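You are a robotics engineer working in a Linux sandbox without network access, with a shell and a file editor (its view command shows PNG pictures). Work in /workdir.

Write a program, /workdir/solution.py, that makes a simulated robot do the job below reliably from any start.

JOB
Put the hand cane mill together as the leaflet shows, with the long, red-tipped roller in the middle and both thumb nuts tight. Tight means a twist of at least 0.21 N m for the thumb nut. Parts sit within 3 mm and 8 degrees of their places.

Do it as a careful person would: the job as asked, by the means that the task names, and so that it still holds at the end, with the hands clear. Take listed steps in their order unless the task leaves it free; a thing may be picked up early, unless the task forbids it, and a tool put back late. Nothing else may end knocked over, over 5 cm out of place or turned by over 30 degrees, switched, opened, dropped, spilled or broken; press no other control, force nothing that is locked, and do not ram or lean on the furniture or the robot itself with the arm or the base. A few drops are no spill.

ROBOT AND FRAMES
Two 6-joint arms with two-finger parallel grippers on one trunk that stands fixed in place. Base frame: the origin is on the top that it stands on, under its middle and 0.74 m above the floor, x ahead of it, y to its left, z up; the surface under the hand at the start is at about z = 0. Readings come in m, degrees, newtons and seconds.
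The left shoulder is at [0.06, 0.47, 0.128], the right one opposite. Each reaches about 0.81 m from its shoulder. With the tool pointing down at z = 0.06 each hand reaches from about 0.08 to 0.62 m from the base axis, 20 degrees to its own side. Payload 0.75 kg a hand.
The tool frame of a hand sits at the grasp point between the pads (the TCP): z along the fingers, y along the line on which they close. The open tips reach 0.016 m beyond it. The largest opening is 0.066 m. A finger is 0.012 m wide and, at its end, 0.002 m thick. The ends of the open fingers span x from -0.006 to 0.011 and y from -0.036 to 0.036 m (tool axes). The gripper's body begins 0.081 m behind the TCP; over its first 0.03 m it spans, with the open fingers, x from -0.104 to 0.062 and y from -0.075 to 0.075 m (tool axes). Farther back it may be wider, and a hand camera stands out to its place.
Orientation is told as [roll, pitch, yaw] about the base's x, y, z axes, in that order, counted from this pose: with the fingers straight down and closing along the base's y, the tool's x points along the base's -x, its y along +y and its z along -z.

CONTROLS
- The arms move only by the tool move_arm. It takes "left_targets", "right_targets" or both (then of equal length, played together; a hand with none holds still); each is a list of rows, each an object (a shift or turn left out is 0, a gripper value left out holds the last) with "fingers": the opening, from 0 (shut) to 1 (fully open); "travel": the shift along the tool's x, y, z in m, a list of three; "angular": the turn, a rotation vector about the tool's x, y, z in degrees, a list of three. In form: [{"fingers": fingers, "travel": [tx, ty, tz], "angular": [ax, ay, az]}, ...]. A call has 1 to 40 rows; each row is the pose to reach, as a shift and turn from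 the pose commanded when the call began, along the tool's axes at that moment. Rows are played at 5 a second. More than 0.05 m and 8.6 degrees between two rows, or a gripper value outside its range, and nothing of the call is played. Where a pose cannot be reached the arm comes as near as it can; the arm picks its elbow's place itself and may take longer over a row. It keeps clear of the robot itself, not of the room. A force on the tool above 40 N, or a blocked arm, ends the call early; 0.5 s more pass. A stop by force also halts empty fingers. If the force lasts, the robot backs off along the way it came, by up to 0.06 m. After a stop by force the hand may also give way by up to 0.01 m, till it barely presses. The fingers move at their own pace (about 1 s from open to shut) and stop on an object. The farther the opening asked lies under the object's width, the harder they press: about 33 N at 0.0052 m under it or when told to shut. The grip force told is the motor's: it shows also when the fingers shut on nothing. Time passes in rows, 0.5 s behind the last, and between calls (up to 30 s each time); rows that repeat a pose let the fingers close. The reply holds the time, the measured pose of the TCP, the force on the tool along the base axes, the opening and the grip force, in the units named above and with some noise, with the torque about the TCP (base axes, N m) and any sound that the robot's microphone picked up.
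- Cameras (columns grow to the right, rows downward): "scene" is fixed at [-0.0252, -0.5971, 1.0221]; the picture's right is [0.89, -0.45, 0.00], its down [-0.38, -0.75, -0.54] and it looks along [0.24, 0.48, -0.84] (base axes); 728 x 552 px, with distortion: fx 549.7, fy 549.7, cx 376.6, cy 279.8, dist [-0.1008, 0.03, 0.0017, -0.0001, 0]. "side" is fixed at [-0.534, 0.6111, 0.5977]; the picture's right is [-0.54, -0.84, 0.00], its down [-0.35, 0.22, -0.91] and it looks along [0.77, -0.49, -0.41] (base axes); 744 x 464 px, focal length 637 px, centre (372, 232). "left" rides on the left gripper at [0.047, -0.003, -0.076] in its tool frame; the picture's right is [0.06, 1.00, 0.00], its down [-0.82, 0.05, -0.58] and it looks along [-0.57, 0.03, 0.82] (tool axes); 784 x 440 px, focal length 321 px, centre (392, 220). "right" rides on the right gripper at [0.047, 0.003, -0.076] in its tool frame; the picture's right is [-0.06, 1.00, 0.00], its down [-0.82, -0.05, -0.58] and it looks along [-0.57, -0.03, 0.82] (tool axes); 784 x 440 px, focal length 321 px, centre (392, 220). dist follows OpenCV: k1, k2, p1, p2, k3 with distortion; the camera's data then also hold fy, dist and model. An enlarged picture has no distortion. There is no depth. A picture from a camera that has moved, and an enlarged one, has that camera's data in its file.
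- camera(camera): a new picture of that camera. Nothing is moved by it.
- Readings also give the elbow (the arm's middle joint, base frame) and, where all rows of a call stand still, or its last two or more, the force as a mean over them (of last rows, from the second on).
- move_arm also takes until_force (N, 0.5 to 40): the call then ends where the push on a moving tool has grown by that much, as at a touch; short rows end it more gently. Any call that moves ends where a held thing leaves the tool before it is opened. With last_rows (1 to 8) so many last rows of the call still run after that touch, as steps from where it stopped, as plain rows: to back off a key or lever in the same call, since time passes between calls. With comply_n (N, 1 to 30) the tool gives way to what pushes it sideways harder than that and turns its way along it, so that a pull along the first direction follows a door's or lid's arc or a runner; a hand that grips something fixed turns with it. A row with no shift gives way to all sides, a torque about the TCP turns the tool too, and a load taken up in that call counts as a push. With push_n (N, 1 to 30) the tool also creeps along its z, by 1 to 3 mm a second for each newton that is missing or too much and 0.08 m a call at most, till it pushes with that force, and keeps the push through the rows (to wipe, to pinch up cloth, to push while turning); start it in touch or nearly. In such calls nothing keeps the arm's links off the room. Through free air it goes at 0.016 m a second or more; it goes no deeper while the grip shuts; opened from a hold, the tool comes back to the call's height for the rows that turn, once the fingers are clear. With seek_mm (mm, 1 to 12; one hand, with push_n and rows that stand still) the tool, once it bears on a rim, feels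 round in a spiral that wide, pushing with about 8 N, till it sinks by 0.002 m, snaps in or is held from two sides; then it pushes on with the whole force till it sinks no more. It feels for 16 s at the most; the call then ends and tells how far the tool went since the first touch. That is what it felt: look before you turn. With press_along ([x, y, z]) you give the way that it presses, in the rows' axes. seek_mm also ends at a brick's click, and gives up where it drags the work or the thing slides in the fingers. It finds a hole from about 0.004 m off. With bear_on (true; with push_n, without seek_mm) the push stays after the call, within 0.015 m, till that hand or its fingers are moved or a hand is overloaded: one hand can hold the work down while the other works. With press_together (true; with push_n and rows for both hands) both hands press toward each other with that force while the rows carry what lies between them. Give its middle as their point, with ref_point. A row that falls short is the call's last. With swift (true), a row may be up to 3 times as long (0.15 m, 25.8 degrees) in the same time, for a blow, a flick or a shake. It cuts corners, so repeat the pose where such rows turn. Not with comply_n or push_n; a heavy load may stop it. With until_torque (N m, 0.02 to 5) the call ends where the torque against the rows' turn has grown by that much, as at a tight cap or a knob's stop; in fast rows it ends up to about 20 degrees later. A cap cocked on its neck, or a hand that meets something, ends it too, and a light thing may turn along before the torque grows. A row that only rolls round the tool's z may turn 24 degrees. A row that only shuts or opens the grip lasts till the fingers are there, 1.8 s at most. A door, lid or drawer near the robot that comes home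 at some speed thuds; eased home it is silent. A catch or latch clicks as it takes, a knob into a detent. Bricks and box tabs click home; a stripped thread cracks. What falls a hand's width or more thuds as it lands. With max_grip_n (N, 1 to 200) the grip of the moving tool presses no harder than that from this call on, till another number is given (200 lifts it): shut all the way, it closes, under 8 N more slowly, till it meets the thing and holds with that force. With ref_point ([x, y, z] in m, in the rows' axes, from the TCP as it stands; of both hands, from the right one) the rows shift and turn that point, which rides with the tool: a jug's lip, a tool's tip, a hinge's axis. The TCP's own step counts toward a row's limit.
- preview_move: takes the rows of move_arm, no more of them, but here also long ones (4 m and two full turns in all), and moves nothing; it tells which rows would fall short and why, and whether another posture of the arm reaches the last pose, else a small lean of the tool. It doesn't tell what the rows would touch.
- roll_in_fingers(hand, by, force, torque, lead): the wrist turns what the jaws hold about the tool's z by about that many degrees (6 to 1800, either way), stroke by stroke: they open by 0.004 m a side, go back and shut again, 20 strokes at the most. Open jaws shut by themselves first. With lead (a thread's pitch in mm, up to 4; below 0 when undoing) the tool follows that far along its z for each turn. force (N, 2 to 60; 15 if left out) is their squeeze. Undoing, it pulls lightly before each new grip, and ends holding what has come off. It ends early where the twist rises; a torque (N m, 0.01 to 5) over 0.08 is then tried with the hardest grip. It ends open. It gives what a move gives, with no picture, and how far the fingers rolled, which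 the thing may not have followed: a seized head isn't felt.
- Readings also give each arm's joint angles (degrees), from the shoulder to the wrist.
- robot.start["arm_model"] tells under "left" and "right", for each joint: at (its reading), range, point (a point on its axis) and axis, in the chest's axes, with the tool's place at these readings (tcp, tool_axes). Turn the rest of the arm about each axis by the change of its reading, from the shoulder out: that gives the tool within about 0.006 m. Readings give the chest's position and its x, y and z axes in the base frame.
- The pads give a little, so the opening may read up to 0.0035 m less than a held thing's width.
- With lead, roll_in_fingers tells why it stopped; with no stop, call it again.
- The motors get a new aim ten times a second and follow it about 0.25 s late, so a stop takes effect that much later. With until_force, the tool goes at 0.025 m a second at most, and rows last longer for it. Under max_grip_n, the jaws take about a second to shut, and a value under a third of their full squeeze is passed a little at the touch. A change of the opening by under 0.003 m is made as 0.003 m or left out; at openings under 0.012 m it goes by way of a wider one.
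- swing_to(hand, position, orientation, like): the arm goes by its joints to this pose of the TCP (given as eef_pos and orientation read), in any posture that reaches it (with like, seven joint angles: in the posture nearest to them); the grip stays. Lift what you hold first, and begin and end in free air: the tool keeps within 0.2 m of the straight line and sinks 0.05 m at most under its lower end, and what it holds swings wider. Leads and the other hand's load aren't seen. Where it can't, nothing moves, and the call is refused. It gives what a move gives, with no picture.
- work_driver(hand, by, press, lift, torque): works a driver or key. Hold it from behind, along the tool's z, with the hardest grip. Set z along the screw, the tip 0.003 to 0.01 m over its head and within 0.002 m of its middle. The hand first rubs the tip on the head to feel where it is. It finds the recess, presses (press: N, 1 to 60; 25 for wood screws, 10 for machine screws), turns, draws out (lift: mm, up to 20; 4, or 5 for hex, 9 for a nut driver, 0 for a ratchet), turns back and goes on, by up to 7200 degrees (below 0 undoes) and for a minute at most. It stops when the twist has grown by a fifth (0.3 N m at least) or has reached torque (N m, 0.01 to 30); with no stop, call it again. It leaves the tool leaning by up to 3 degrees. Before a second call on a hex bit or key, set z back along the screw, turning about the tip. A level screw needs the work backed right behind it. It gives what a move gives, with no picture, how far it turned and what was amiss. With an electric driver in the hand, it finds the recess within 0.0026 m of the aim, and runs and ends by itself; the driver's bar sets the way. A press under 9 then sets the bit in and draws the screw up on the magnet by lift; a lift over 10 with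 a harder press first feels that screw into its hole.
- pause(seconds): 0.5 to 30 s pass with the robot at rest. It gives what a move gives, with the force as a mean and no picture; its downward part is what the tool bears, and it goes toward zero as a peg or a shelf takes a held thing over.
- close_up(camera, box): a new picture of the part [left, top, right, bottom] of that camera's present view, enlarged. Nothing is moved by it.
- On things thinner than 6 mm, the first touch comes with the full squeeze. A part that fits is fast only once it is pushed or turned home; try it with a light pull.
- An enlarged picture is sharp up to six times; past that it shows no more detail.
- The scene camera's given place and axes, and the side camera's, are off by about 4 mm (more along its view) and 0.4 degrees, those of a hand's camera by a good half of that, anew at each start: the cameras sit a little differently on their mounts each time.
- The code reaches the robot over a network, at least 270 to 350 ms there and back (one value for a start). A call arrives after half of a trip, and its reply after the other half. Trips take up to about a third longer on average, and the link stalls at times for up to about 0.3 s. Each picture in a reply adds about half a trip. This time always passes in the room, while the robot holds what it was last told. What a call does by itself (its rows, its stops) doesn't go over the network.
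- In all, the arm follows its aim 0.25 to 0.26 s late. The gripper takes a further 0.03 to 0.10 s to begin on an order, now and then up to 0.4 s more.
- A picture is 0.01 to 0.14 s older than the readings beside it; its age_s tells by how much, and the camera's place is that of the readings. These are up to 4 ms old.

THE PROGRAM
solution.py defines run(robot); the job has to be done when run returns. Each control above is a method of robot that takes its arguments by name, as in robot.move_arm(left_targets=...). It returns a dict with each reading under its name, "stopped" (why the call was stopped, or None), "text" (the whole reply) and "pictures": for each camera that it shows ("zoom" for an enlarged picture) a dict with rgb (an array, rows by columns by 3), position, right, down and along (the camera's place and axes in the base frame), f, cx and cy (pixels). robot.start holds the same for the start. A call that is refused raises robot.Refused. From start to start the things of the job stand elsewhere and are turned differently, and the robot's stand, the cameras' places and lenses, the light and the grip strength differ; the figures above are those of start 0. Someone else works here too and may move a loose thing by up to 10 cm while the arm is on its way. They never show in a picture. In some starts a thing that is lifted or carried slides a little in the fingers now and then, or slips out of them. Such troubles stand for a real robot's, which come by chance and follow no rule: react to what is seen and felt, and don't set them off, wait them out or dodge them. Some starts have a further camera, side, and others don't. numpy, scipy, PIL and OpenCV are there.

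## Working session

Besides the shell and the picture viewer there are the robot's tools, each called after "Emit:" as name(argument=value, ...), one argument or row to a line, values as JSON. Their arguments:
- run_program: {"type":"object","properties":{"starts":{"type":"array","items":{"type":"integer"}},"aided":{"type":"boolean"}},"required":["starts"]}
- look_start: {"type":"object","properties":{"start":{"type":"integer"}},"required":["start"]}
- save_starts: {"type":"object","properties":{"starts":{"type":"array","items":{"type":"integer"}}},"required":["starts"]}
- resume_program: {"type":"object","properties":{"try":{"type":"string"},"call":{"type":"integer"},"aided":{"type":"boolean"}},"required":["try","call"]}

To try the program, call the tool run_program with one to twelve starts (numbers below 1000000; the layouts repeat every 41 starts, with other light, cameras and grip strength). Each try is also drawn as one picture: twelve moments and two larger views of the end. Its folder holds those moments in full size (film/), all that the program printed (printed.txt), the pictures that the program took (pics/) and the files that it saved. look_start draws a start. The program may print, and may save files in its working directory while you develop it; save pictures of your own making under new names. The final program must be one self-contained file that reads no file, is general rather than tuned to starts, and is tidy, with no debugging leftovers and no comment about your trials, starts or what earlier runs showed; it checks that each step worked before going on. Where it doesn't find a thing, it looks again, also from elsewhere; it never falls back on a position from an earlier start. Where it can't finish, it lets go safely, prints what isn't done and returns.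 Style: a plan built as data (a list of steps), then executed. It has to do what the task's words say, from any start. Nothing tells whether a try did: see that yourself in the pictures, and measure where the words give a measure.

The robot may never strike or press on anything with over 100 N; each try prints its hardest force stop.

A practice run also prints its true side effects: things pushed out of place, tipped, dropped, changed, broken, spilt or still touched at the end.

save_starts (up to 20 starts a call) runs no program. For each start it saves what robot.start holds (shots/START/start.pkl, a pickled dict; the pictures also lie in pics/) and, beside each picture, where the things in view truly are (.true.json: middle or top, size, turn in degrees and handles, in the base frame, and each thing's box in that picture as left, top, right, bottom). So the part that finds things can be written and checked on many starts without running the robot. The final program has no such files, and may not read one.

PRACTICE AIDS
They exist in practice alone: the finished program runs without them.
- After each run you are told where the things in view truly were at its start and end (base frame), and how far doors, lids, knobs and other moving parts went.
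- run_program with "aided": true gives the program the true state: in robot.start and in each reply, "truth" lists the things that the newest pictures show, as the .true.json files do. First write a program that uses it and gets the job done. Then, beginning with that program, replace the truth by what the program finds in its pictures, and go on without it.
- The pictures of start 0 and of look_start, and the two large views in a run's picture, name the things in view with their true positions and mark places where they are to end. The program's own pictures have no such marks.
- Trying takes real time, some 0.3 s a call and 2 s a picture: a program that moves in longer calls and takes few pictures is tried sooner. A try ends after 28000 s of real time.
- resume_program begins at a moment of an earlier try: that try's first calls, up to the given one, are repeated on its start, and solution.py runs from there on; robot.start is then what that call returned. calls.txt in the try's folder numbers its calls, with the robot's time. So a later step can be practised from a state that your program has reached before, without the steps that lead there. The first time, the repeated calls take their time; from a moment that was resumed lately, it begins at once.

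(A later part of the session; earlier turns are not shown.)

```bash
cd /workdir; cat src/7_planning.py; cat dev.py; cat lg.py; cat build.py
```

```text
# ---------------------------------------------------------------- planning

TIGHT, ROOMY, WIDE = 2, 7, 18   # margins round obstacles


class Relief:
    """The height of all that stands on the table; things not yet found may reach up to `unknown`."""
    CELL, CORNER, CELLS = 2, np.array([-300, -1200]), np.array([650, 1200])

    def __init__(self, solids, unknown=0):
        self.height, self.unknown, self.levels = np.zeros(self.CELLS, np.float32), unknown, {}
        for shape, pose in solids:
            for box, height in self.tops(shape, pose.round(3).tobytes()):
                self.height[box] = np.maximum(self.height[box], height)

    @classmethod
    def tops(cls, shape, pose_bytes):
        """For each solid of a shape, the cells under it and its height over them."""
        pose = np.frombuffer(pose_bytes).reshape(4, 4)
        back, tops = inverse(pose), []
        for solid, planes in zip(shape.solids, shape.planes):
            cells = cls.cells(apply(pose, solid.points))
            box = tuple(slice(low, high + 1) for low, high in zip(cells.min(0), cells.max(0)))
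            places = np.moveaxis(np.mgrid[box], 0, -1) * cls.CELL + cls.CORNER
            enter, leave = pierce(planes, apply(back, np.insert(places, Z, 2000, -1)), -back[:3, Z])
            tops.append((box, np.where(leave > enter, 2000 - enter, 0).reshape(places.shape[:2])))
        return tops

    @classmethod
    def cells(cls, points):
        return np.clip(((points[..., :2] - cls.CORNER) / cls.CELL + 0.5).astype(int), 0, cls.CELLS - 1)

    def clearances(self, points, *margins):
        """For each margin and set of points, how far the lowest is above things grown by the margin."""
        cells = self.cells(points) @ (self.CELLS[Y], 1)
        for margin in margins:
            if margin not in self.levels:
                disc = cv2.getStructuringElement(cv2.MORPH_ELLIPSE, (2 * round(margin / self.CELL) + 1,) * 2)
                self.levels[margin] = cv2.dilate(self.height, disc).ravel() + (WIDE if margin == WIDE else 0.3)
        return [(points[..., Z] - self.levels[margin][cells]).min(-1) for margin in margins]

    def touches(self, points, margin):
        return self.clearances(points, margin)[0] < 0

    def floor(self, spots):
        """Height of the level ground at each spot."""
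        return cv2.morphologyEx(self.height, cv2.MORPH_OPEN, np.ones((9, 9), np.uint8))[tuple(self.cells(spots).T)]

    def room(self, spots):
        """How far each spot is from anything."""
        room = cv2.distanceTransform((self.height < 1).astype(np.uint8), cv2.DIST_L2, 5)
        return room[tuple(self.cells(spots).T)] * self.CELL


def forearm_points(arm, joints):
    """Points along the underside of the forearm."""
    elbow, wrist, _ = arm.links(joints)
    share = np.linspace(0, 1, 8)[:, None]
    line = elbow[..., None, :3, 3] * share + wrist[..., None, :3, 3] * (1 - share)
    return line + arm.shoulder[:3, 3] - (0, 0, 25)


def opening(grip):
    return min(FULL_GAP, grip.width + 18)


@dataclass(eq=False)
class Site:
    """Where a part lies or is to go."""
    poses: np.ndarray       # of the part, all as good as each other
    way: tuple              # offsets through which it is carried there, or away backwards
    max_tilt: float = 53


def table_site(kind, pose):
    return Site(pose @ spin(Z, np.arange(kind.turns) * 360 / kind.turns), ((0, 0, 32), (0, 0, 0)))


def grip_costs(arm, site, holds, kind, relief):
    """For each grip, how awkward it is at a site (infinite if impossible), and the site's best pose."""
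    tools = site.poses[:, None] @ np.array([grip.pose for grip in holds])
    tilt, slope = 180 - lean(tools), np.abs(90 - lean(tools, Y))
    costs = (tilt / kind.easy_tilt) ** 2 + (slope / 10) ** 2 + [grip.cost for grip in holds]
    costs[(tilt > site.max_tilt) | (slope > 25)] = np.inf
    ways = np.stack([shift(*offset) @ tools for offset in site.way]
                    + [shift(*site.way[-1]) @ tools @ shift(z=-BACK_OFF * share) for share in (0.4, 1)], 2)
    usable, joints = np.isfinite(costs), np.zeros(ways.shape[:3] + (6,))
    joints[usable] = arm.joints_for(ways[usable])
    costs += 0.5 * arm.strain(joints).max(2) + 0.05 * (joints[..., 0, 5] / 90) ** 2
    costs[~(np.ptp(joints[..., 5], axis=2) < 90) | np.isnan(costs)] = np.inf
    for column, grip in enumerate(holds):
        skin, unchecked = hand_skin(opening(grip), 7), np.isfinite(costs[:, column])
        while unchecked[row := costs[:, column].argmin()]:
            points, unchecked[row] = apply(ways[row, column], skin), False
            if relief.touches(points, TIGHT).any() or relief.touches(forearm_points(arm, joints[row, column]), WIDE).any():
                costs[row, column] = np.inf
            elif relief.touches(points[:, skin[:, Z] < 0], ROOMY).any():
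                costs[row, column] += 0.6
    return costs.min(0), site.poses[costs.argmin(0)]


def relay_sites(kind, rests, arms, relief):
    """Free places where a part can be put down, to be taken by the other hand or another way."""
    spots = np.mgrid[130:520:10, -520:521:10].reshape(2, -1).T
    room, offsets = relief.room(spots), np.array([spots - arm.shoulder[:2, 3] for arm in arms])
    reach, waist = np.linalg.norm(offsets, axis=2), np.abs(np.degrees(np.arctan2(offsets[..., Y], offsets[..., X])))
    shared = (np.maximum(reach - 520, 0) + 8 * np.maximum(waist - 71, 0)).max(0)
    own = np.abs(reach - 420) + 3 * np.maximum(waist - 45, 0)
    sites = []
    for rest in rests:
        size = sweep(kind, rest)
        turns = range(0, 360, 30) if lean(rest) > 1 or kind.turns < 6 else (0,)
        for demerit, count in ((shared, 6 if len(turns) == 1 else 3), (own[0], 1), (own[1], 1)):
            order = np.argsort(demerit - 1.5 * np.minimum(room - size, 45))
            order = order[room[order] > size + 12]
            for spot in spots[order[thinned(spots[order], 45, count)]]:
                sites += [table_site(kind, shift(*spot) @ spin(Z, turn) @ rest) for turn in turns]
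    return sites


HANDING_ON = 1.2    # cost of putting a part down and taking it again


class Itinerary:
    """What it costs to get a part to a goal, straight or by way of the table; with no goal, to any free place."""

    def __init__(self, kind, goal, arms, relief, upright):
        self.kind, self.goal, self.arms, self.relief = kind, goal, arms, relief
        self.rests = (IDENTITY,) if upright else (IDENTITY, *resting(kind.shape, 90))

    def costs(self, site):
        """For each arm and grip, the cost of holding the part at a site, and its best pose there."""
        costs, poses = zip(*(grip_costs(arm, site, self.kind.grips, self.kind, self.relief) for arm in self.arms))
        return np.array(costs), np.array(poses)

    def direct(self):
        """The cost of fitting it, for each arm and grip."""
        return self.costs(self.goal)[0] if self.goal else np.full((len(self.arms), len(self.kind.grips)), np.inf)

    def relays(self):
        """Sites on the table, the costs of each arm and grip there, and the cost from there on."""
        sites = relay_sites(self.kind, self.rests, self.arms, self.relief)
        table = np.array([self.direct] + [self.costs(site)[0] for site in sites])
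        onward = np.r_[0, np.full(len(sites), np.inf if self.goal else 0)]
        for _ in range(3 if self.goal else 0):
            onward[1:] = HANDING_ON + (table[1:] + (table + onward[:, None, None]).min(0)).min((1, 2))
        return sites, table[1:], onward[1:]

    def totals(self, start):
        """The cost of the whole way, given that of holding the part first, for each arm and grip."""
        if (start + self.direct).min() < start.min() + HANDING_ON:
            return start + self.direct
        _, table, onward = self.relays
        return start + np.minimum(self.direct, (table + onward[:, None, None]).min(0, initial=np.inf))

    def next_stop(self, arm, grip, wanted):
        """The site to which a part in this grip had best go, the one wanted or a relay, and its pose there."""
        def option(site, onward=0):
            costs, poses = grip_costs(arm, site, [grip], self.kind, self.relief)
            return costs[0] + onward, site, poses[0]

        options = [option(wanted)] if wanted else []
        if not options or options[0][0] > HANDING_ON:
            sites, _, onward = self.relays
            options += map(option, sites, np.minimum(onward, 99))
        cost, site, pose = min(options, key=lambda option: option[0], default=(np.inf, None, None))
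        if cost == np.inf:
            raise Trouble(f'nowhere to put the {self.kind.name}')
        return site, pose


def route(arm, goal, relief):
    """Postures through which the arm, with what it holds, gets clear to the goal posture."""
    skin, hand = arm.skin, len(hand_skin(round(arm.gap), 14))

    def length(a, b):
        return np.linalg.norm((b - a) * JOINT_LEVER, axis=-1)

    def price(a, b):
        count = int(length(a, b) / 10) + 1
        joints = a + (b - a) * ((np.arange(count) + 0.5) / count)[:, None]
        points = apply(arm.pose_at(joints), skin)
        tight, roomy, wide = np.less(relief.clearances(points, TIGHT, ROOMY, WIDE), 0)
        lowest = points[:, :hand, Z].min(1)
        risk = (1000 * tight + 15 * roomy + 5 * wide + 15 * relief.touches(forearm_points(arm, joints), WIDE)
                + 0.8 * (lowest < 160) + 30 * (lowest < relief.unknown))
        return length(a, b) * (1 + risk.mean()) + 25

    def vias(end):
        tool, waist = arm.pose_at(end), spin(Z, arm.side * end[0])
        poses = [shift(*(tool[:3, 3] + waist[:3, :3] @ (-inward, 0, up))) @ waist @ spin(Y, -tilt) @ waist.T
                 @ shift(*-tool[:3, 3]) @ tool for up, inward, tilt in
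                 itertools.product((0, 35, 75, 125, 180), (0, 50, 110, 180), (0, 22))][1:]
        joints = arm.joints_for(np.array(poses))
        joints = joints[np.isfinite(arm.strain(joints))]
        return [(end, 0)] + [(via, price(end, via)) for via in joints]

    pairs = sorted(((first[1] + last[1] + length(first[0], last[0]), first, last)
                    for first, last in itertools.product(vias(arm.joints), vias(goal))), key=lambda pair: pair[0])
    hemmed_in = relief.touches(apply(arm.pose, skin), TIGHT)
    best, best_price = None, np.inf if hemmed_in else 7000 + pairs[0][0] + 2 * length(arm.joints, goal)
    for bound, (first, out), (last, back) in pairs[:400]:
        if bound > best_price:
            break
        total = out + back + price(first, last)
        if total < best_price:
            best, best_price = [first] * bool(out) + [last] * bool(back) + [goal], total
    if best is None:
        raise Trouble(f'no free way for the {arm.name} arm')
    return best


def viewpoint(arm, point, relief, ranges, slant=15, roll=None, anew=False):
    """Cost and posture of the best view of a point, about `slant` off the vertical, if asked from a new side."""
    yaw, tilt, reach = np.array(list(itertools.product(range(0, 360, 15), (-20, 0, 15, 30, 45), ranges))).T
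    spot = arm.mount[:3, 3] + reach[:, None] * spin(Y, -14)[:3, Z]
    turn = spin(Z, yaw + RANDOM.uniform(0, 15)) @ spin(Y, tilt) @ DOWNWARD
    turn = np.concatenate([turn, turn @ spin(Z, 180), turn @ spin(Z, 90), turn @ spin(Z, -90)])
    tools = shift(*point) @ turn @ np.tile(shift(*-spot.T), (4, 1, 1))
    joints = arm.joints_for(tools)
    costs = (arm.strain(joints) + ((180 - lean(tools @ spin(Y, -14)) - slant) / 20) ** 2
             + np.tile(reach / ranges[0], 4) + np.linalg.norm((joints - arm.joints) * JOINT_LEVER, axis=1) / 600)
    if anew:
        costs += 3 * (distance((tools @ arm.mount)[:, :3, 3], (arm.pose @ arm.mount)[:3, 3]) < 0.4 * reach.min())
    if roll is not None:
        costs += ((joints[:, 5] - roll) / 25) ** 2
    costs[~(tools[:, Z, 3] > relief.unknown + 16 + WIDE) | np.isnan(costs)] = np.inf
    for i in np.argsort(costs)[:min(60, np.isfinite(costs).sum())]:
        points = np.r_[apply(tools[i], hand_skin(FULL_GAP, 14)), forearm_points(arm, joints[i])]
        if not relief.touches(points, WIDE):
            return costs[i], joints[i]
    return np.inf, None
"""development harness: recording, truth, overlays, checkpoints, mock robot"""
import os
for v in ('OMP_NUM_THREADS','OPENBLAS_NUM_THREADS'): os.environ[v]='1'
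import sys,pickle,time,traceback,builtins
import numpy as np, cv2
import mill as m
from mill import *
cv2.setNumThreads(1)
np.set_printoptions(suppress=True,linewidth=200,precision=2)
KINDS={k.name:k for k in (BASE,BLOCK,LEAFLET,SHORT,LONG,TUBE,PLATE,NUT,BUSH,GEAR,CRANK)}
class Rec:
    def __init__(s,robot): s.r=robot; s.start=robot.start; s.Refused=robot.Refused; s.n=0; s.truth=robot.start.get('truth'); s.f=open('log.txt','w'); s.last=robot.start; s.wall=time.time()
    def __getattr__(s,n):
        if n.startswith('__'): raise AttributeError(n)
        def f(**k):
            t0=time.time(); r=getattr(s.r,n)(**k); s.n+=1; t1=time.time(); w=f'[{t0-s.wall:.1f}+{t1-t0:.1f}]'; s.wall=t1
            if r.get('truth'): s.truth=r['truth']
            if 'left_eef_pos' in r: s.last=r
            extra=[l for l in r['text'].split('\n') if not l.startswith(('left_','right_','t:','chest','left joints allow','right joints allow'))] if n not in('camera','close_up') else ''
            h=k.get('hand') or ('left' if 'left_targets' in k else 'right' if 'right_targets' in k else None); info=k.get('camera','')
            if h and h+'_eef_pos' in r: info=f"{h[0]} {np.array(r[h+'_eef_pos'])*1000} {np.array(r[h+'_orientation'])} gap {r[h+'_finger_gap']*1000:.1f} grip {r[h+'_gripper_force']} F {r[h+'_contact_force']}"
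            s.f.write(f"{s.n} {w} {n} t={r.get('t')} {info} {r['stopped'] or ''} {extra or ''}\n"); s.f.flush()
            return r
        return f
    def log(s,*a): s.f.write('   '+' '.join(map(str,a))+'\n'); s.f.flush()
def truth_pose(t):
    k=KINDS[t['name']]; c=np.array(t['centre'])*1000
    if t['tilt']<5: return shift(c[0],c[1],22 if k is TUBE and c[2]>50 else 0)@spin(Z,t['yaw'])@shift(-51.5 if k is CRANK else 0)
    return shift(c[0],c[1])@spin(Z,t['yaw'])@min(k.rests,key=lambda r:abs(lean(r)-t['tilt']))
def draw(picture,things,blockers=(),colour=(255,0,255),im=None):
    im=picture.rgb[...,::-1].copy() if im is None else im
    for shape,pose in things:
        o=Outline(picture,shape,pose,list(blockers),260)
        if len(o.marks):
            for u in o.project(pose)[0]: cv2.circle(im,(int(u[0]*16),int(u[1]*16)),9,colour,-1,cv2.LINE_AA,4)
    return im
STATE=dict(rec=None,pic=None,im=None,k=0,keep=[])
_match=m.match
def flush():
    if STATE['im'] is not None: cv2.imwrite(f"ov/{STATE['k']:03d}.jpg",STATE['im'],[1,88]); STATE['im']=None
def match(picture,kind,pose,cov,blockers):
    r=_match(picture,kind,pose,cov,blockers); rec=STATE['rec']; shape=kind.shape
    if rec and r.length and STATE.get('on',True):
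        if STATE['pic'] is not picture: flush(); STATE.update(pic=picture,im=picture.rgb[...,::-1].copy(),k=rec.n)
        name=[k.name for k in KINDS.values() if k.shape is shape]; name=name[0] if name else '?'
        rec.log(f"{name}: sup {r.support:.2f} sur {r.surprise:.1f} len {r.length:.0f} d",twist_from(pose,r.pose)*[1,1,1,57.3,57.3,57.3])
        draw(picture,[(shape,r.pose)],blockers,(255,0,255) if r.support>(KINDS[name].seen if name in KINDS else .4) else (0,255,255),STATE['im'])
    return r
m.match=match
def start(robot):
    rec=STATE['rec']=Rec(robot); os.makedirs('ov',exist_ok=True)
    def pr(*a,**k): builtins.print(*a,**k); rec.log('>',*a)
    m.print=pr
    return rec
def seed_truth(job,truth,base):
    job.base=job.world.add(Thing(BASE,shift(*base)),spread((10,10,.05),(.01,.01,2)))
    job.world.add(Thing(LEAFLET,shift(base[0]+325,base[1])@spin(Z,-90)))
    for t in truth:
        if t['name']!='leaflet': job.world.add(Thing(KINDS[t['name']],truth_pose(t)),spread((3,3,.1),(.1,.1,2)))
SHAPES=[FINGER,PALM,LIMB,STAND]+[k.shape for k in KINDS.values()]
class P(pickle.Pickler):
    def persistent_id(s,o):
        if isinstance(o,Rec): return ('rec',0)
        if isinstance(o,Relief): o.levels={}
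        if isinstance(o,Kind): return ('kind',o.name)
        if isinstance(o,Place): return ('place',o.name)
        if isinstance(o,Shape) and o in SHAPES: return ('shape',SHAPES.index(o))
class U(pickle.Unpickler):
    def persistent_load(s,i): return STATE['rec'] if i[0]=='rec' else KINDS[i[1]] if i[0]=='kind' else SHAPES[i[1]] if i[0]=='shape' else next(t.place for t in PLAN if t.place and t.place.name==i[1])
def checkpoint(job,tag):
    with open(f'ck_{tag}.pkl','wb') as f: P(f).dump(job)
    STATE['rec'].log(f'CHECKPOINT {tag} call {STATE["rec"].n}')
def restore(path): return U(open(path,'rb')).load()


def wrap(cls,name,after):
    f=getattr(cls,name)
    def g(self,*a,**k):
        r=f(self,*a,**k); after(self,r,*a); return r
    setattr(cls,name,g)
def ang(p): return f"{lean(p):.0f}/{heading(p):.0f}"
def instrument(rec):
    L=rec.log
    wrap(Job,'choose',lambda s,r,*a:L('CHOOSE',r[0].kind.name,r[0].pose[:3,3].round(),ang(r[0].pose),r[1].name,f'angle {180-lean(r[2].pose):.0f} w {r[2].width} tilt {180-lean(r[3]@r[2].pose):.0f}'))
    wrap(Job,'check_load',lambda s,r:L('LOAD',s.hold.seen,twist_from(s.hold.grip.pose,s.hold.present_grip.pose)*[1,1,1,57.3,57.3,57.3],f'gap {s.hold.arm.gap:.1f}'))
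    wrap(Job,'carry',lambda s,r,p,*a:L('CARRY',p[:3,3].round(1),'miss',r.round(1)))
    wrap(Job,'confirm',lambda s,r,arm,part,seat,*a:L('SEATED',(part.pose[:3,3]-seat[:3,3]).round(1),ang(part.pose)))
    wrap(Workplace,'forget',lambda s,r,t:L('FORGET',t.kind.name,t.pose[:3,3].round()))
    wrap(World,'add',lambda s,r,t,*a:L('ADD',t.kind.name,t.middle.round(),ang(t.pose)))
    wrap(Arm,'roll',lambda s,r,*a:L('ROLL',a,r))
    c=m.candidates
    def cand(*a):
        on=STATE.get('on',True); STATE['on']=False; r=c(*a); STATE['on']=on
        L('CANDS',' '.join(f"{g.kind.name[0]}{g.kind.name.split()[-1][:2]}{lean(g.pose):.0f}({g.middle[0]:.0f},{g.middle[1]:.0f})={s:.2f}" for s,g in r[:9]),f'cpu {time.process_time():.0f}'); return r
    m.candidates=cand
def main(robot,first=0,last=99,ck=None):
    rec=start(robot); instrument(rec)
    try:
        job=restore(ck) if ck else Job(rec,PLAN)
        for i,step in list(enumerate(PLAN))[first:last]:
            rec.log('STEP',i,step.title,f'cpu {time.process_time():.0f}')
            if not job.attempt(step):
                checkpoint(job,'fail'); job.give_up(); builtins.print('NOT DONE',step.title); break
            if i: checkpoint(job,i)
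        else: builtins.print('DONE')
    except Exception: builtins.print(traceback.format_exc()[-900:])
    builtins.print(rec.n,'calls cpu',round(time.process_time())); flush()
import sys,glob,re
run='/workdir/runs/%03d_start%s'%(int(sys.argv[1].split('_')[0]),sys.argv[1].split('_')[1]); L=open(run+'/log.txt').read().split('\n')
a=sys.argv[2]; b=sys.argv[3] if len(sys.argv)>3 else a; pat=sys.argv[4] if len(sys.argv)>4 else '^   [A-Z>]'
on=False; n=''
for l in L:
    m=re.match(r'   STEP (\d+)',l)
    if m: on=int(a)<=int(m[1])<=int(b)
    m=re.match(r'(\d+) \[',l)
    if m: n=m[1]; l=re.sub(r' \[[\d.+]+\]','',l,count=1)
    if on and re.search(pat,l): print(n if l[:1]==' ' else '',re.sub(r' +',' ',l)[:int(sys.argv[5]) if len(sys.argv)>5 else 170])
import glob,sys
def text(): return '\n\n'.join(open(f).read() for f in sorted(glob.glob('/workdir/src/*.py')))
if __name__=='__main__':
    open('/workdir/mill.py','w').write(text())
    if 'final' in sys.argv: open('/workdir/solution.py','w').write(text())
```

```bash
cd /workdir; python3 lg.py 35_6 15 15 '^   [A-Z>]|^[0-9]' 260 | head -90
```

```text
624  STEP 15 fit the right bush cpu 107
 625 move_arm t=1686.4 l [294.7 16.2 272.2] [-31.9 -1. 16. ] gap 43.6 grip 0.1 F [-4.2, 7.7, -6.0] 
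 626 move_arm t=1691.8 l [296.1 -17.2 349.5] [-14.7 47.2 84.1] gap 43.6 grip 0.1 F [-0.1, -0.6, 0.3] 
 627 move_arm t=1695.6 l [295.4 -14.2 169.4] [ 0.3 28.3 93.3] gap 43.6 grip 0.1 F [-6.0, 6.7, -4.6] 
 628 move_arm t=1697.3 l [295.7 -14.7 169.8] [ 0.2 28.5 93.2] gap 65.5 grip 0.0 F [0.9, -1.4, 0.1] 
 629 camera t=None left 
629  CHOOSE bronze bush [192. 447. 16.] 180/174 left angle 135 w 20 tilt 45
 630 move_arm t=1702.3 l [296.2 -15.2 204.1] [ 0. 28.5 93.1] gap 65.5 grip 0.1 F [7.0, -12.7, 4.6] 
 631 move_arm t=1707.9 l [372.3 318.7 205.9] [ 7.9 16.8 76.9] gap 65.5 grip 0.1 F [6.6, -1.1, 2.8] 
 632 move_arm t=1713.5 l [217.2 485.4 241.7] [ 4.4 43.9 58.6] gap 65.5 grip 0.0 F [-1.2, 1.1, 0.9] 
 633 move_arm t=1717.4 l [217.8 487.8 59.5] [ 4.1 44.9 57.8] gap 65.5 grip 0.1 F [-0.7, -0.7, -3.7] 
 634 move_arm t=1719.1 l [218. 488. 59.6] [ 4.1 44.9 57.8] gap 37.4 grip 0.1 F [-2.0, 0.1, -2.8] 
 635 camera t=None left 
 636 move_arm t=1722.1 l [205.8 467.8 35.8] [ 4.2 44.9 57.5] gap 37.4 grip 0.1 F [0.8, 1.7, -2.2] 
 637 move_arm t=1724.3 l [198.9 457.1 24.6] [ 4.1 44.9 57. ] gap 37.4 grip 0.1 F [2.8, 3.1, -3.6] 
 638 move_arm t=1725.6 l [198.4 456.2 23.3] [ 4. 44.8 57. ] gap 37.4 grip 0.1 F [3.2, 2.8, 0.5] ["left hand out of reach, approached as far as the arm can: row 2 (row 2: the arm would meet the robot's body; short by 0.005 m and 0.0 degrees)"]
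638  > Trying to fit the right bush: left arm stopped: out of reach
 639 pause t=1727.5 
 640 swing_to t=1728.6 l [198.1 455.9 23.3] [ 4. 44.8 57. ] gap 37.4 grip 0.1 F [0.7, -0.4, 4.6] 
 641 move_arm t=1731.2 l [199.3 456.8 59.5] [ 4. 44.7 57.1] gap 37.4 grip 0.1 F [-0.7, -1.6, -2.4] 
 642 move_arm t=1737.4 l [397. 298.5 139. ] [-2.9 17.3 70.4] gap 37.4 grip 0.1 F [-1.5, -0.4, -0.5] 
 643 move_arm t=1743.7 l [296.1 -15.3 347.5] [-15.1 46.2 81. ] gap 37.4 grip 0.0 F [-4.3, 6.5, -8.2] 
 644 move_arm t=1747.4 l [296.1 -13.2 169.3] [ 0.4 28.2 90.9] gap 37.4 grip 0.0 F [-2.3, 2.1, -2.7] 
 645 move_arm t=1749.8 l [296. -13.4 169.5] [ 0.5 28.3 91. ] gap 65.5 grip 0.1 F [1.1, -1.5, 1.6] 
 646 camera t=None left 
646  CHOOSE bronze bush [193. 445. 16.] 180/174 left angle 135 w 20 tilt 45
 647 move_arm t=1754.3 l [297. -13.9 207.1] [ 0.3 28.3 91.3] gap 65.5 grip 0.1 F [-0.3, -0.9, -1.8] 
 648 move_arm t=1760.0 l [372.2 316.3 208.1] [ 8.1 17.7 76. ] gap 65.5 grip 0.0 F [-5.6, 1.3, -5.3] 
 649 move_arm t=1765.7 l [219.5 484. 241.3] [ 5.1 44. 59.1] gap 65.5 grip 0.0 F [0.5, 0.0, 0.8] 
 650 move_arm t=1769.6 l [218.3 485.4 59.4] [ 4.3 45.1 57.5] gap 65.5 grip 0.1 F [-1.8, -0.1, -3.7] 
 651 move_arm t=1771.3 l [218.5 485.6 59.5] [ 4.3 45.1 57.5] gap 37.4 grip 0.0 F [-0.7, -1.2, -3.2] 
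 652 camera t=None left 
 653 move_arm t=1774.3 l [205.4 467.3 36.9] [ 4.4 44.8 57.7] gap 37.4 grip 0.1 F [0.0, 0.7, -1.5] 
 654 move_arm t=1776.5 l [199.5 456.2 25.1] [ 4.2 44.8 57.1] gap 37.4 grip 0.1 F [-3.5, -2.3, -2.2] 
 655 move_arm t=1777.8 l [198.7 454.9 23.9] [ 4.2 44.7 57. ] gap 37.4 grip 0.0 F [4.3, 4.1, 4.5] ["left hand out of reach, approached as far as the arm can: row 2 (row 2: the arm would meet the robot's body; short by 0.004 m and 0.0 degrees)"]
655  > Trying to fit the right bush: left arm stopped: out of reach
 656 pause t=1779.7 
 657 swing_to t=1780.7 l [198. 454.5 23.5] [ 4.3 44.7 57.1] gap 37.4 grip 0.0 F [0.0, -1.3, 5.4] 
 658 move_arm t=1784.8 l [198.6 454. 203.7] [ 4.8 44.1 58. ] gap 37.4 grip 0.1 F [1.8, 1.1, 2.4] 
 659 move_arm t=1790.4 l [366.2 301.6 234.8] [-3.1 19.7 69.8] gap 37.4 grip 0.0 F [-1.8, 1.3, -3.8] 
 660 move_arm t=1796.1 l [299.5 -16.5 347.1] [-16.7 45.5 77.7] gap 37.4 grip 0.1 F [6.4, -9.4, 7.6] 
 661 move_arm t=1799.8 l [298.1 -13.5 168.9] [ 0.3 28.1 88.2] gap 37.4 grip 0.0 F [-2.9, 5.9, -5.5] 
 662 move_arm t=1802.3 l [298.1 -13.5 168.9] [ 0.3 28.2 88.3] gap 65.5 grip 0.0 F [0.3, -2.1, 1.3] 
 663 camera t=None left 
663  CHOOSE bronze bush [193. 445. 16.] 180/174 left angle 135 w 20 tilt 45
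 664 move_arm t=1807.2 l [298.5 -13.3 205.5] [ 0.2 28.4 88.7] gap 65.5 grip 0.1 F [2.4, -4.3, 0.2] 
 665 move_arm t=1814.5 l [373.1 315.8 209. ] [-18.6 7.6 -18.2] gap 65.5 grip 0.1 F [-0.6, -0.9, -2.7] 
 666 move_arm t=1821.8 l [220.7 484.9 240.6] [ -5. -43.9 -121. ] gap 65.5 grip 0.1 F [4.6, 2.3, 3.5] 
 667 move_arm t=1825.6 l [219.7 486. 60.7] [ -4.4 -45.1 -122.5] gap 65.5 grip 0.0 F [2.5, 2.8, -2.0] 
 668 move_arm t=1827.3 l [219.7 486. 60.7] [ -4.4 -45.1 -122.5] gap 37.4 grip 0.0 F [1.9, 1.9, -3.0] 
 669 camera t=None left 
 670 move_arm t=1830.3 l [204.7 464.9 37. ] [ -4.5 -44.7 -122.4] gap 37.4 grip 0.0 F [-2.1, -1.2, -1.5] 
 671 move_arm t=1832.0 l [199.7 458.5 29.1] [ -4.3 -45.1 -122.5] gap 37.4 grip 0.0 F [2.9, 3.4, 5.1] ["left hand out of reach, approached as far as the arm can: row 4 (row 4: the arm would meet the robot's body; short by 0.007 m and 0.0 degrees)"]
671  > Trying to fit the right bush: left arm stopped: out of reach
 672 pause t=1833.8 
 673 swing_to t=1835.0 l [199. 458.1 28.8] [ -4.4 -45.2 -122.4] gap 37.4 grip 0.1 F [-1.0, -0.2, 4.1] 
 674 move_arm t=1841.2 l [233.7 527. 143.9] [-22.8 -5.7 -48.3] gap 37.4 grip 0.1 F [3.9, 1.3, 0.9] 
 675 move_arm t=1847.3 l [183.5 556.4 284. ] [-0.1 0.1 35.1] gap 37.4 grip 0.1 F [0.2, -1.7, -1.9] 
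 676 move_arm t=1852.6 r [ 357.9 -389.8 237.7] [ 14.1 6. -59.4] gap 65.9 grip 0.0 F [-3.4, -0.5, -6.8] 
 677 move_arm t=1857.9 r [297. -86.7 169.6] [ 0. 30.3 -93.6] gap 65.9 grip 0.1 F [-5.3, -6.6, -4.4] 
 678 camera t=None right 
678  CHOOSE bronze bush [192. 444. 16.] 180/174 left angle 135 w 20 tilt 45
 679 move_arm t=1862.2 r [297.1 -86.7 203.2] [ 0. 30.2 -93.4] gap 65.9 grip 0.1 F [-4.0, -4.7, -5.1] 
 680 move_arm t=1867.4 r [ 356.8 -393.2 256.8] [ 14.9 5. -60.6] gap 65.9 grip 0.0 F [4.3, 0.5, 3.6] 
 681 move_arm t=1872.8 r [ 183.5 -557.6 283.4] [ 0. -0.1 -35. ] gap 65.9 grip 0.0 F [-3.2, 1.3, -6.2] 
 682 move_arm t=1877.4 l [217.2 483.5 60.2] [ 4.7 44.8 57.6] gap 37.4 grip 0.1 F [-5.5, -2.0, -3.2] 
 683 move_arm t=1878.6 l [217.4 483.6 60.3] [ 4.6 44.8 57.6] gap 37.4 grip 0.0 F [-4.1, -1.5, -0.8] 
 684 camera t=None left 
 685 move_arm t=1881.4 l [205. 466.9 36.9] [ 4.4 44.7 57.6] gap 37.4 grip 0.1 F [3.1, 2.4, 0.0] 
 686 move_arm t=1883.0 l [199. 457.7 27.3] [ 4.2 45.1 57.5] gap 37.4 grip 0.0 F [2.8, 2.9, 5.6] ["left hand out of reach, approached as far as the arm can: row 4 (row 4: the arm would meet the robot's body; short by 0.004 m and 0.0 degrees)"]
686  > Trying to fit the right bush: left arm stopped: out of reach
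 687 pause t=1884.9 
 688 swing_to t=1886.0 l [198.3 457.2 27.1] [ 4.3 45.2 57.6] gap 37.4 grip 0.0 F [-0.8, 0.0, 3.4] 
 689 move_arm t=1890.0 l [199.5 457. 206.8] [ 4.6 44.6 58.4] gap 37.4 grip 0.0 F [0.2, -0.7, -0.4] 
 690 move_arm t=1895.6 l [359.3 306.3 199.5] [ 8.4 22.2 69.8] gap 37.4 grip 0.1 F [-2.6, 0.8, -3.8] 
 691 move_arm t=1901.1 l [304. -14.3 204.5] [ 0.9 28. 79.5] gap 37.4 grip 0.0 F [5.5, -8.0, 5.0] 
 692 move_arm t=1903.3 l [304.1 -13.7 168. ] [ 0.9 27.9 79.4] gap 37.4 grip 0.1 F [-1.5, 1.5, -2.0] 
 693 move_arm t=1905.0 l [304.3 -13.8 168.2] [ 0.8 27.9 79.3] gap 65.5 grip 0.1 F [1.7, 1.2, -1.0] 
 694 camera t=None left 
694  CHOOSE bronze bush [193. 445. 16.] 180/174 left angle 135 w 20 tilt 45
 695 move_arm t=1909.4 l [305. -14.2 203.6] [ 0.7 27.8 79.5] gap 65.5 grip 0.1 F [3.1, -5.7, 1.3] 
 696 move_arm t=1916.3 l [374.5 315.8 213.3] [-21.5 7.7 -23.1] gap 65.5 grip 0.2 F [-1.7, -1.0, -2.0] 
 697 move_arm t=1923.1 l [220. 484.5 241.1] [ -5. -44.1 -121.3] gap 65.5 grip 0.1 F [-0.1, -1.5, -1.2] 
 698 move_arm t=1927.0 l [218.3 486.2 59.6] [ -4.6 -45.1 -122.4] gap 65.5 grip 0.1 F [-0.3, 0.5, -2.2] 
 699 move_arm t=1928.6 l [218.5 486.2 59.7] [ -4.6 -45. -122.4] gap 37.4 grip 0.0 F [-0.7, 1.2, -2.5] 
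 700 camera t=None left 
 701 move_arm t=1931.6 l [205.4 465.7 37.3] [ -4.4 -44.7 -122.7] gap 37.4 grip 0.0 F [2.4, 2.5, -0.8] 
 702 move_arm t=1933.3 l [199.8 459.7 30.1] [ -4.2 -45. -122.8] gap 37.4 grip 0.1 F [2.2, 1.9, 6.0] ["left hand out of reach, approached as far as the arm can: row 4 (row 4: the arm would meet the robot's body; short by 0.007 m and 0.0 degrees)"]
702  > Trying to fit the right bush: left arm stopped: out of reach
 703 pause t=1935.1 
```

```bash
cd /workdir; python3 lg.py 35_6 15 15 '^   [A-Z>]' 200 | tail -22; grep -h "out of reach" runs/035_start13/log.txt | cut -c1-330; python3 lg.py 35_13 1 20 '^   (STEP|CHOOSE|FORGET|ADD|>|SEATED)' 130
```

```text
758  LOAD True [ 0.02 -0.39 2.39 -0.25 0.55 0.37] gap 28.7
762  LOAD True [ 0.02 -0.41 1.83 -1.16 -0.18 1.17] gap 28.7
763  CARRY [300.4 -50.6 153.6] miss [-0.8 -0. -0.2]
764  CARRY [300.7 -50.1 153.5] miss [-0.5 -0.9 0.4]
765  CARRY [300.7 -50. 153.5] miss [-1.2 1. 0.7]
766  CARRY [300.7 -50. 153.5] miss [0.2 1.7 0.8]
767  CARRY [300.7 -50.2 153.5] miss [-0.1 -0.2 -0.2]
768  CARRY [300.6 -50.1 142.5] miss [-0.7 0.3 -1.1]
769  CARRY [300.5 -50.2 130.5] miss [ 0.7 0.5 -0.6]
770  CARRY [300.4 -50.2 118.9] miss [ 0.6 -0.7 1.5]
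771  CARRY [300.3 -50.2 109.4] miss [ 1.7 -3.4 10.8]
772  CARRY [301.4 -49.5 124. ] miss [ 0.4 -1.4 0.7]
773  CARRY [301.6 -50. 124.1] miss [ 0.8 -0.2 0.4]
774  CARRY [301.6 -50.1 124.2] miss [-0.5 -0.1 1.1]
775  CARRY [301.6 -50.2 113.2] miss [ 0.9 -2.9 7. ]
776  CARRY [301.5 -50.2 109.1] miss [ 1. -2.8 10.9]
777  CARRY [300.2 -48.3 123.9] miss [ 0.3 -0.3 -1.1]
778  CARRY [300.4 -49. 113.1] miss [ 1. -3.3 6.5]
779  CARRY [300.3 -49. 108.6] miss [-0.1 -1.6 7.2]
780  CARRY [300.3 -49. 105. ] miss [-0.4 -1.5 3.6]
789  SEATED [-0.4 -0. -0.8] 0/-90
789  CHECKPOINT 15 call 789
878 [0.1+2.6] move_arm t=2333.3 l [156.7 363.8  62.6] [ -0.5  -0.5 -80.6] gap 47.9 grip 0.2 F [-2.7, -0.3, 8.3]  ["left hand out of reach, approached as far as the arm can: row 4 (row 4: the arm would meet the robot's body; short by 0.007 m and 0.0 degrees)"]
   > Trying to fit the left bush: left arm stopped: out of reach
891 [0.1+3.2] move_arm t=2375.0 l [156.9 363.3  59.5] [ -0.7  -0.7 -80.9] gap 47.9 grip 0.1 F [-1.7, -0.1, 8.2]  ["left hand out of reach, approached as far as the arm can: row 4 (row 4: the arm would meet the robot's body; short by 0.003 m and 0.0 degrees)"]
   > Trying to fit the left bush: left arm stopped: out of reach
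45  STEP 1 find the parts cpu 4
85  ADD draining block [326. 266. 20.] 0/-90
85  ADD leaflet [547. -23. 132.] 0/-88
85  ADD bridge plate [373. -62. 6.] 0/-89
85  ADD crank [ 23. -279. 36.] 0/147
85  ADD bronze bush [403. 240. 9.] 0/-6
85  ADD gear [ 265. -458. 11.] 0/-2
85  ADD gear [ 375. -334. 11.] 0/-10
85  ADD bronze bush [159. 363. 9.] 0/-6
85  ADD thumb nut [ 348. -234. 8.] 0/-2
85  ADD thumb nut [294. 42. 8.] 0/-17
96  ADD bronze bush [113. 277. 9.] 0/7
107  ADD spacer tube [327. 177. 61.] 0/-9
107  ADD spacer tube [327. 126. 61.] 0/9
118  ADD short roller [257. 142. 64.] 0/12
129  ADD long roller [121. 80. 74.] 0/-33
140  ADD short roller [426. 395. 24.] 90/-2
218  STEP 2 make room round the mill cpu 112
218  STEP 3 fit the middle roller cpu 112
218  CHOOSE long roller [121. 80. -0.] 0/-33 left angle 14 w 14 tilt 14
289  FORGET long roller [201. -49. 21.]
289  > Trying to fit the middle roller: the long roller does not sit as it should
290  FORGET bridge plate [374. -63. -0.]
290  FORGET thumb nut [294. 42. -0.]
302  ADD long roller [336. 33. 24.] 90/-26
314  ADD bridge plate [375. -62. 6.] 0/-90
326  ADD thumb nut [298. 85. 8.] 0/7
326  CHOOSE long roller [262. 35. 24.] 90/-28 right angle 90 w 48 tilt 0
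349  FORGET long roller [ 213. -364. 24.]
362  ADD long roller [ 263. -307. 24.] 90/64
362  CHOOSE long roller [ 226. -371. 24.] 90/64 right angle 45 w 14 tilt 45
391  CHOOSE long roller [ 300. -101. -0.] 0/75 right angle 14 w 14 tilt 14
417  SEATED [-0.5 0.3 -1.7] 0/150
417  STEP 4 fit the left roller cpu 132
417  CHOOSE short roller [258. 141. 0.] 0/11 left angle 14 w 14 tilt 14
444  SEATED [0.3 0.4 0.5] 0/-88
444  STEP 5 fit the right roller cpu 134
444  CHOOSE short roller [490. 394. 24.] 90/-2 left angle 51 w 14 tilt 39
449  FORGET short roller [490. 394. 24.]
449  > Trying to fit the right roller: the short roller is not where it was
465  ADD short roller [453. 395. 24.] 90/7
465  CHOOSE short roller [389. 396. 24.] 90/7 left angle 90 w 48 tilt 0
485  CHOOSE short roller [386. 385. 24.] 90/89 left angle 90 w 48 tilt 3
505  CHOOSE short roller [156. 207. 24.] 90/120 left angle 45 w 14 tilt 45
529  CHOOSE short roller [299. 2. -0.] 0/-91 right angle 7 w 14 tilt 7
561  SEATED [0.5 0.2 0.3] 0/60
561  STEP 6 fit the left spacer tube cpu 152
561  CHOOSE spacer tube [326. 126. 22.] 0/9 left angle 0 w 20 tilt 0
593  SEATED [-0.5 0. 1.3] 0/-15
593  STEP 7 fit the right spacer tube cpu 153
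593  CHOOSE spacer tube [327. 176. 22.] 0/-9 left angle 0 w 20 tilt 0
617  FORGET spacer tube [300. 0. -0.]
630  ADD spacer tube [300. 1. 40.] 0/9
630  CHOOSE spacer tube [300. 1. 0.] 0/9 right angle 0 w 20 tilt 0
634  FORGET spacer tube [300. 1. 0.]
634  > Trying to fit the right spacer tube: the spacer tube is not where it was
648  ADD spacer tube [300. 1. 39.] 0/-9
648  CHOOSE spacer tube [300. 1. -0.] 0/-9 right angle 0 w 20 tilt 0
652  FORGET spacer tube [300. 1. -0.]
652  > Trying to fit the right spacer tube: the spacer tube is not where it was
666  ADD spacer tube [300. 1. 39.] 0/-9
666  CHOOSE spacer tube [300. 1. -0.] 0/-9 right angle 7 w 20 tilt 7
698  SEATED [-0.6 0.4 1.2] 0/75
698  STEP 8 fit the bridge plate cpu 166
698  CHOOSE bridge plate [375. -63. -0.] 0/-90 right angle 0 w 50 tilt 0
724  SEATED [-0.4 -0.2 -0.3] 1/-90
724  STEP 9 fit the left thumb nut cpu 168
724  CHOOSE thumb nut [299. 85. -0.] 0/7 left angle 0 w 30 tilt 0
750  SEATED [ 0.1 -0. -1.1] 1/-135
750  STEP 10 tighten the left thumb nut cpu 170
779  SEATED [ 0.2 -0.1 -0.7] 0/-108
779  STEP 11 fit the right thumb nut cpu 170
779  CHOOSE thumb nut [ 349. -234. -0.] 0/-3 right angle 0 w 30 tilt 0
803  SEATED [ 0.1 0.1 -0.6] 1/45
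803  STEP 12 tighten the right thumb nut cpu 171
829  SEATED [ 0. -0. -0.1] 1/72
829  STEP 13 fit the middle bush cpu 172
833  CHOOSE bronze bush [402. 239. -0.] 0/-6 left angle 7 w 30 tilt 7
869  SEATED [-0.3 -0.3 0. ] 0/-75
869  STEP 14 fit the left bush cpu 174
873  CHOOSE bronze bush [159. 364. -0.] 0/-6 left angle 0 w 30 tilt 0
878  > Trying to fit the left bush: left arm stopped: out of reach
885  CHOOSE bronze bush [159. 364. -0.] 0/-6 left angle 0 w 30 tilt 0
891  > Trying to fit the left bush: left arm stopped: out of reach
898  CHOOSE bronze bush [159. 364. -0.] 0/-6 left angle 7 w 30 tilt 7
928  SEATED [0. 0.1 0.2] 1/90
928  STEP 15 fit the right bush cpu 177
932  CHOOSE bronze bush [111. 277. -0.] 0/6 left angle 7 w 30 tilt 7
956  CHOOSE bronze bush [319. 3. -0.] 0/-60 right angle 0 w 30 tilt 0
993  SEATED [-0.1 0.1 0.2] 0/-45
993  STEP 16 fit the middle gear cpu 181
996  CHOOSE gear [ 375. -334. 0.] 0/-10 right angle 0 w 27 tilt 0
1000  CHOOSE gear [ 375. -333. 0.] 0/20 right angle 0 w 27 tilt 0
1028  SEATED [-0.4 -0.4 3.1] 1/90
1028  STEP 17 fit the left gear cpu 184
1031  CHOOSE gear [ 264. -458. -0.] 0/-2 right angle 0 w 27 tilt 0
1061  SEATED [ 0.1 -0.1 1.5] 0/33
1061  STEP 18 fit the right gear cpu 186
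1113  ADD gear [ 90. -71. 12.] 0/-30
1113  > Trying to fit the right gear: cannot get at a gear
1117  > Trying to fit the right gear: cannot get at a gear
1120  > Trying to fit the right gear: cannot get at a gear
1123  > Trying to fit the right gear: cannot get at a gear
1126  > Trying to fit the right gear: cannot get at a gear
1129  > Trying to fit the right gear: cannot get at a gear
1132  > Trying to fit the right gear: cannot get at a gear
```

```bash
cd /workdir; python3 lg.py 35_13 1 1 '^   (CANDS)' 230; python3 lg.py 35_13 3 3 '^   [A-Z>]' 120 | head -80
```

```text
85  CANDS dbl0(326,266)=0.60 lle0(547,-23)=0.54 lle0(546,-19)=0.54 lle0(550,-118)=0.38 dbl0(482,683)=0.33 dbl0(446,683)=0.32 lle0(541,80)=0.37 dbl0(428,687)=0.29 dbl0(412,695)=0.28 cpu 14
85  CANDS bpl0(373,-62)=0.83 ccr0(23,-279)=0.63 bpl0(373,-14)=0.61 bbu0(403,240)=0.60 bbu0(401,239)=0.60 gge0(265,-458)=0.59 bpl0(373,-14)=0.59 gge0(375,-334)=0.58 bbu0(159,363)=0.53 cpu 25
85  CANDS tnu0(348,-234)=0.61 tnu0(345,-230)=0.60 tnu0(294,42)=0.54 sro0(257,142)=0.37 sro0(118,81)=0.36 lro0(121,80)=0.36 lro0(257,141)=0.31 sro0(122,80)=0.29 tnu0(111,277)=0.34 cpu 56
96  CANDS bbu0(113,277)=0.47 bbu0(112,278)=0.47 bbu0(111,277)=0.47 bbu180(105,278)=0.17 bbu180(111,277)=0.17 bbu180(117,274)=0.11 bbu69(108,276)=0.10 bbu69(109,274)=0.09 bbu69(106,278)=0.08 cpu 57
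107  CANDS stu0(327,177)=0.54 stu0(327,126)=0.52 stu0(271,149)=0.24 stu90(272,87)=0.15 stu90(296,72)=0.13 stu90(264,120)=0.13 cpu 59
118  CANDS sro0(257,142)=0.41 lro0(314,158)=0.23 lro0(257,139)=0.23 sro0(304,150)=0.20 sro0(292,126)=0.17 lro0(316,193)=0.16 lro90(246,110)=0.11 sro90(287,126)=0.09 lro90(275,162)=0.09 cpu 62
129  CANDS lro0(121,80)=0.46 sro0(121,80)=0.28 sro0(133,71)=0.19 lro90(175,34)=0.18 sro90(175,44)=0.17 sro0(130,37)=0.14 lro0(134,70)=0.14 lro0(127,51)=0.11 lro90(158,70)=0.10 cpu 65
140  CANDS sro90(426,395)=0.31 sro90(453,395)=0.29 sro90(433,385)=0.16 sro0(397,353)=0.14 sro0(397,335)=0.13 sro0(389,369)=0.12 cpu 67
140  CANDS gge90(267,-81)=0.42 gge90(267,-88)=0.42 gge90(266,-109)=0.36 gge0(89,-71)=0.29 gge90(265,-52)=0.28 gge90(265,-58)=0.25 gge0(76,-302)=0.22 gge0(391,699)=0.14 gge0(408,700)=0.13 cpu 86
151  CANDS gge90(262,-73)=0.12 gge90(261,-91)=0.12 gge0(208,-104)=0.12 gge0(207,-110)=0.09 gge90(261,-85)=0.09 gge0(212,-63)=0.07 gge180(208,-31)=0.06 gge180(232,-70)=0.05 gge180(233,-79)=0.04 cpu 88
185  CANDS gge90(514,183)=0.45 gge90(502,181)=0.40 gge0(189,11)=0.38 gge90(506,181)=0.38 gge0(191,9)=0.37 gge0(190,-39)=0.33 gge0(190,-89)=0.25 gge0(191,106)=0.16 gge180(206,-39)=0.07 cpu 105
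196  CANDS gge0(461,184)=0.14 gge0(456,184)=0.14 gge90(466,194)=0.14 gge90(475,196)=0.11 gge0(503,179)=0.08 gge90(486,198)=0.08 gge180(502,184)=0.02 cpu 107
207  CANDS gge0(196,10)=0.16 gge0(195,-36)=0.15 gge90(240,12)=0.14 gge90(146,8)=0.12 gge0(190,-39)=0.12 gge90(146,-10)=0.11 gge180(205,-35)=0.03 gge180(208,-39)=0.03 gge180(216,28)=0.01 cpu 109
218  CANDS gge0(196,-9)=0.14 gge0(204,-54)=0.14 gge0(204,-9)=0.12 gge90(239,-12)=0.08 gge90(150,-78)=0.08 gge90(131,-83)=0.05 gge180(129,-27)=0.03 gge180(138,-46)=0.03 gge180(129,-92)=0.01 cpu 112
218  STEP 3 fit the middle roller cpu 112
218  CHOOSE long roller [121. 80. -0.] 0/-33 left angle 14 w 14 tilt 14
227  LOAD True [ 1.83 -0.13 -0.14 1.19 -0.59 -0.97] gap 13.4
229  LOAD True [ 1.9 -0.04 -0.18 1.26 -0.7 -0.84] gap 13.4
232  LOAD True [ 1.95 0.3 -0.23 1.57 -0.87 -0.4 ] gap 13.4
233  CARRY [201.2 -48.9 44. ] miss [ 1.1 1.3 -0.6]
234  LOAD True [ 1.85 0.2 -0.06 1.55 -0.9 -0.41] gap 13.4
235  CARRY [201.5 -49.1 40. ] miss [-0.7 1. -1.3]
236  CARRY [201.2 -49.2 40. ] miss [-0.4 0.5 -0.3]
237  CARRY [201.2 -48.9 29. ] miss [ 0. -2.3 6.4]
238  CARRY [201.2 -48.9 24.5] miss [-0.3 -4.2 10.1]
239  CARRY [202.4 -48.9 38.6] miss [ 1. -0.2 -0.2]
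240  CARRY [202.4 -48.8 38.6] miss [-1. 0.4 0.8]
241  CARRY [202.7 -49.3 38.6] miss [ 0.7 -0.9 0.4]
242  CARRY [202.5 -48.6 38.6] miss [-0. -0.7 -2.9]
243  CARRY [202.6 -48.7 38.6] miss [0.1 1.3 0.5]
244  CARRY [202.4 -48.9 27.6] miss [-5.1 -3.5 7.3]
245  CARRY [202.4 -48.9 23.9] miss [-3.3 -4.6 10.9]
246  CARRY [201.2 -47.7 38.8] miss [0.3 1. 1.8]
247  CARRY [201. -47.7 38.8] miss [ 0.7 -2.1 1.6]
248  CARRY [200.9 -46.8 38.8] miss [-1.3 1. -2.3]
249  CARRY [201.6 -48.3 38.8] miss [-0.4 0.5 -0.3]
250  CARRY [201.2 -47.7 27.8] miss [-0.5 -1.9 7.1]
251  CARRY [201.2 -47.7 23.9] miss [-0.8 -3.3 11. ]
252  CARRY [200. -48.9 38.9] miss [0.4 0.3 2.7]
253  CARRY [199.9 -48.7 38.9] miss [-0.1 0. 2. ]
254  CARRY [199.9 -48.7 38.9] miss [-0.1 -0.5 -2.8]
255  CARRY [200.1 -49. 38.9] miss [ 0.1 0.4 -2.3]
256  CARRY [200.2 -49.1 38.9] miss [-0.5 0.1 0.9]
257  CARRY [200. -48.9 27.9] miss [-0.5 -2.5 6.8]
258  CARRY [200. -48.9 23.7] miss [ 0.3 -2.7 11. ]
259  CARRY [201.2 -50.1 38.7] miss [ 0.9 -1.6 0.7]
260  CARRY [201.1 -49.9 38.7] miss [ 0.1 -0.4 -3.8]
261  CARRY [201.3 -50.2 38.7] miss [-0.1 0.8 -2.3]
262  CARRY [201.2 -50.4 38.7] miss [-0.9 0.8 0.9]
263  CARRY [201.5 -50.3 38.7] miss [ 0.3 -1.6 1.1]
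264  CARRY [201.2 -50.1 27.7] miss [ 1.4 -1.7 7.3]
265  CARRY [201.2 -50.1 24. ] miss [ 0.2 -1.8 10.8]
266  CARRY [201.2 -48.9 38.8] miss [ 0.3 -0.5 6.6]
267  CARRY [200.7 -47.9 38.8] miss [ 0.1 -1.4 4.7]
268  CARRY [200.9 -48. 38.8] miss [0.1 0.1 3.8]
269  CARRY [200.9 -48.4 38.8] miss [-0.7 1.1 -3.8]
270  CARRY [201.5 -49.7 38.8] miss [-0.3 0.4 -1.5]
271  CARRY [201.2 -48.9 27.8] miss [-1.8 -2.7 6.9]
272  CARRY [201.2 -48.9 23.7] miss [-1.4 -2.3 10.7]
273  CARRY [202.8 -47.3 38.4] miss [ 1.5 0.5 -1. ]
274  CARRY [202.7 -47.5 38.4] miss [-0.2 -0.2 0.9]
275  CARRY [202.8 -47.3 27.4] miss [-0. -0.2 0.7]
276  CARRY [202.8 -47.3 17.1] miss [-7.7 -5.8 9.1]
277  CARRY [200.7 -46.7 30.2] miss [ 0.5 -0.4 -1. ]
278  CARRY [200.6 -46.7 30.2] miss [-0.3 2.4 -5.2]
279  CARRY [200.9 -47.6 30.2] miss [-0.3 1. 0.5]
280  CARRY [200.7 -46.7 19.2] miss [ 0.7 -0.7 2.2]
289  FORGET long roller [201. -49. 21.]
289  > Trying to fit the middle roller: the long roller does not sit as it should
290  FORGET bridge plate [374. -63. -0.]
290  FORGET thumb nut [294. 42. -0.]
302  CANDS lro90(336,33)=0.35 lro90(336,33)=0.35 lro90(288,30)=0.20 lro0(212,52)=0.18 lro0(313,34)=0.11 lro0(228,13)=0.08 cp
302  ADD long roller [336. 33. 24.] 90/-26
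314  CANDS bpl0(375,-62)=0.79 bpl0(375,-13)=0.67 bpl0(375,-112)=0.57 cpu 119
314  ADD bridge plate [375. -62. 6.] 0/-90
326  CANDS tnu0(298,85)=0.47 tnu180(299,84)=0.33 tnu90(315,53)=0.29 tnu90(294,49)=0.28 tnu90(301,50)=0.27 tnu0(191,-40)=0.21
326  ADD thumb nut [298. 85. 8.] 0/7
326  CHOOSE long roller [262. 35. 24.] 90/-28 right angle 90 w 48 tilt 0
336  LOAD True [-0.42 0.8 0.55 -0.37 -0.37 -1.2 ] gap 47.0
338  LOAD True [-0.29 0.78 0.6 -0.42 -0.47 -1.81] gap 47.0
342  LOAD True [-0.46 1.05 0.37 -0.2 -0.27 -2.84] gap 47.0
343  CARRY [ 213. -364.1 35.8] miss [ 0.7 -0.7 0.3]
344  CARRY [ 212.9 -364. 28. ] miss [ 0.9 -0. 1.1]
345  CARRY [ 212.9 -364. 28. ] miss [-0.3 0. -0.8]
346  CARRY [ 213. -364.1 21.8] miss [ 0.2 -0.2 2.3]
349  FORGET long roller [ 213. -364. 24.]
362  CANDS lro90(263,-307)=0.39 lro90(239,-348)=0.32 lro90(284,-317)=0.26 lro0(172,-160)=0.17 lro0(139,-148)=0.07 lro0(130,-
362  ADD long roller [ 263. -307. 24.] 90/64
362  CHOOSE long roller [ 226. -371. 24.] 90/64 right angle 45 w 14 tilt 45
371  LOAD True [ 0.73 -0.37 -0.73 0.03 0.02 3.12] gap 13.4
373  LOAD True [ 1.22 -1.22 1.15 10.35 21.75 6.25] gap 13.4
378  LOAD True [ 6.33 -2.9 3.11 19.65 45.1 11.58] gap 13.4
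381  LOAD True [ 6. -2.87 7.45 18.87 43.09 11.35] gap 13.4
382  CARRY [ 300. -100. 12.] miss [-0.1 0.5 -2.6]
```

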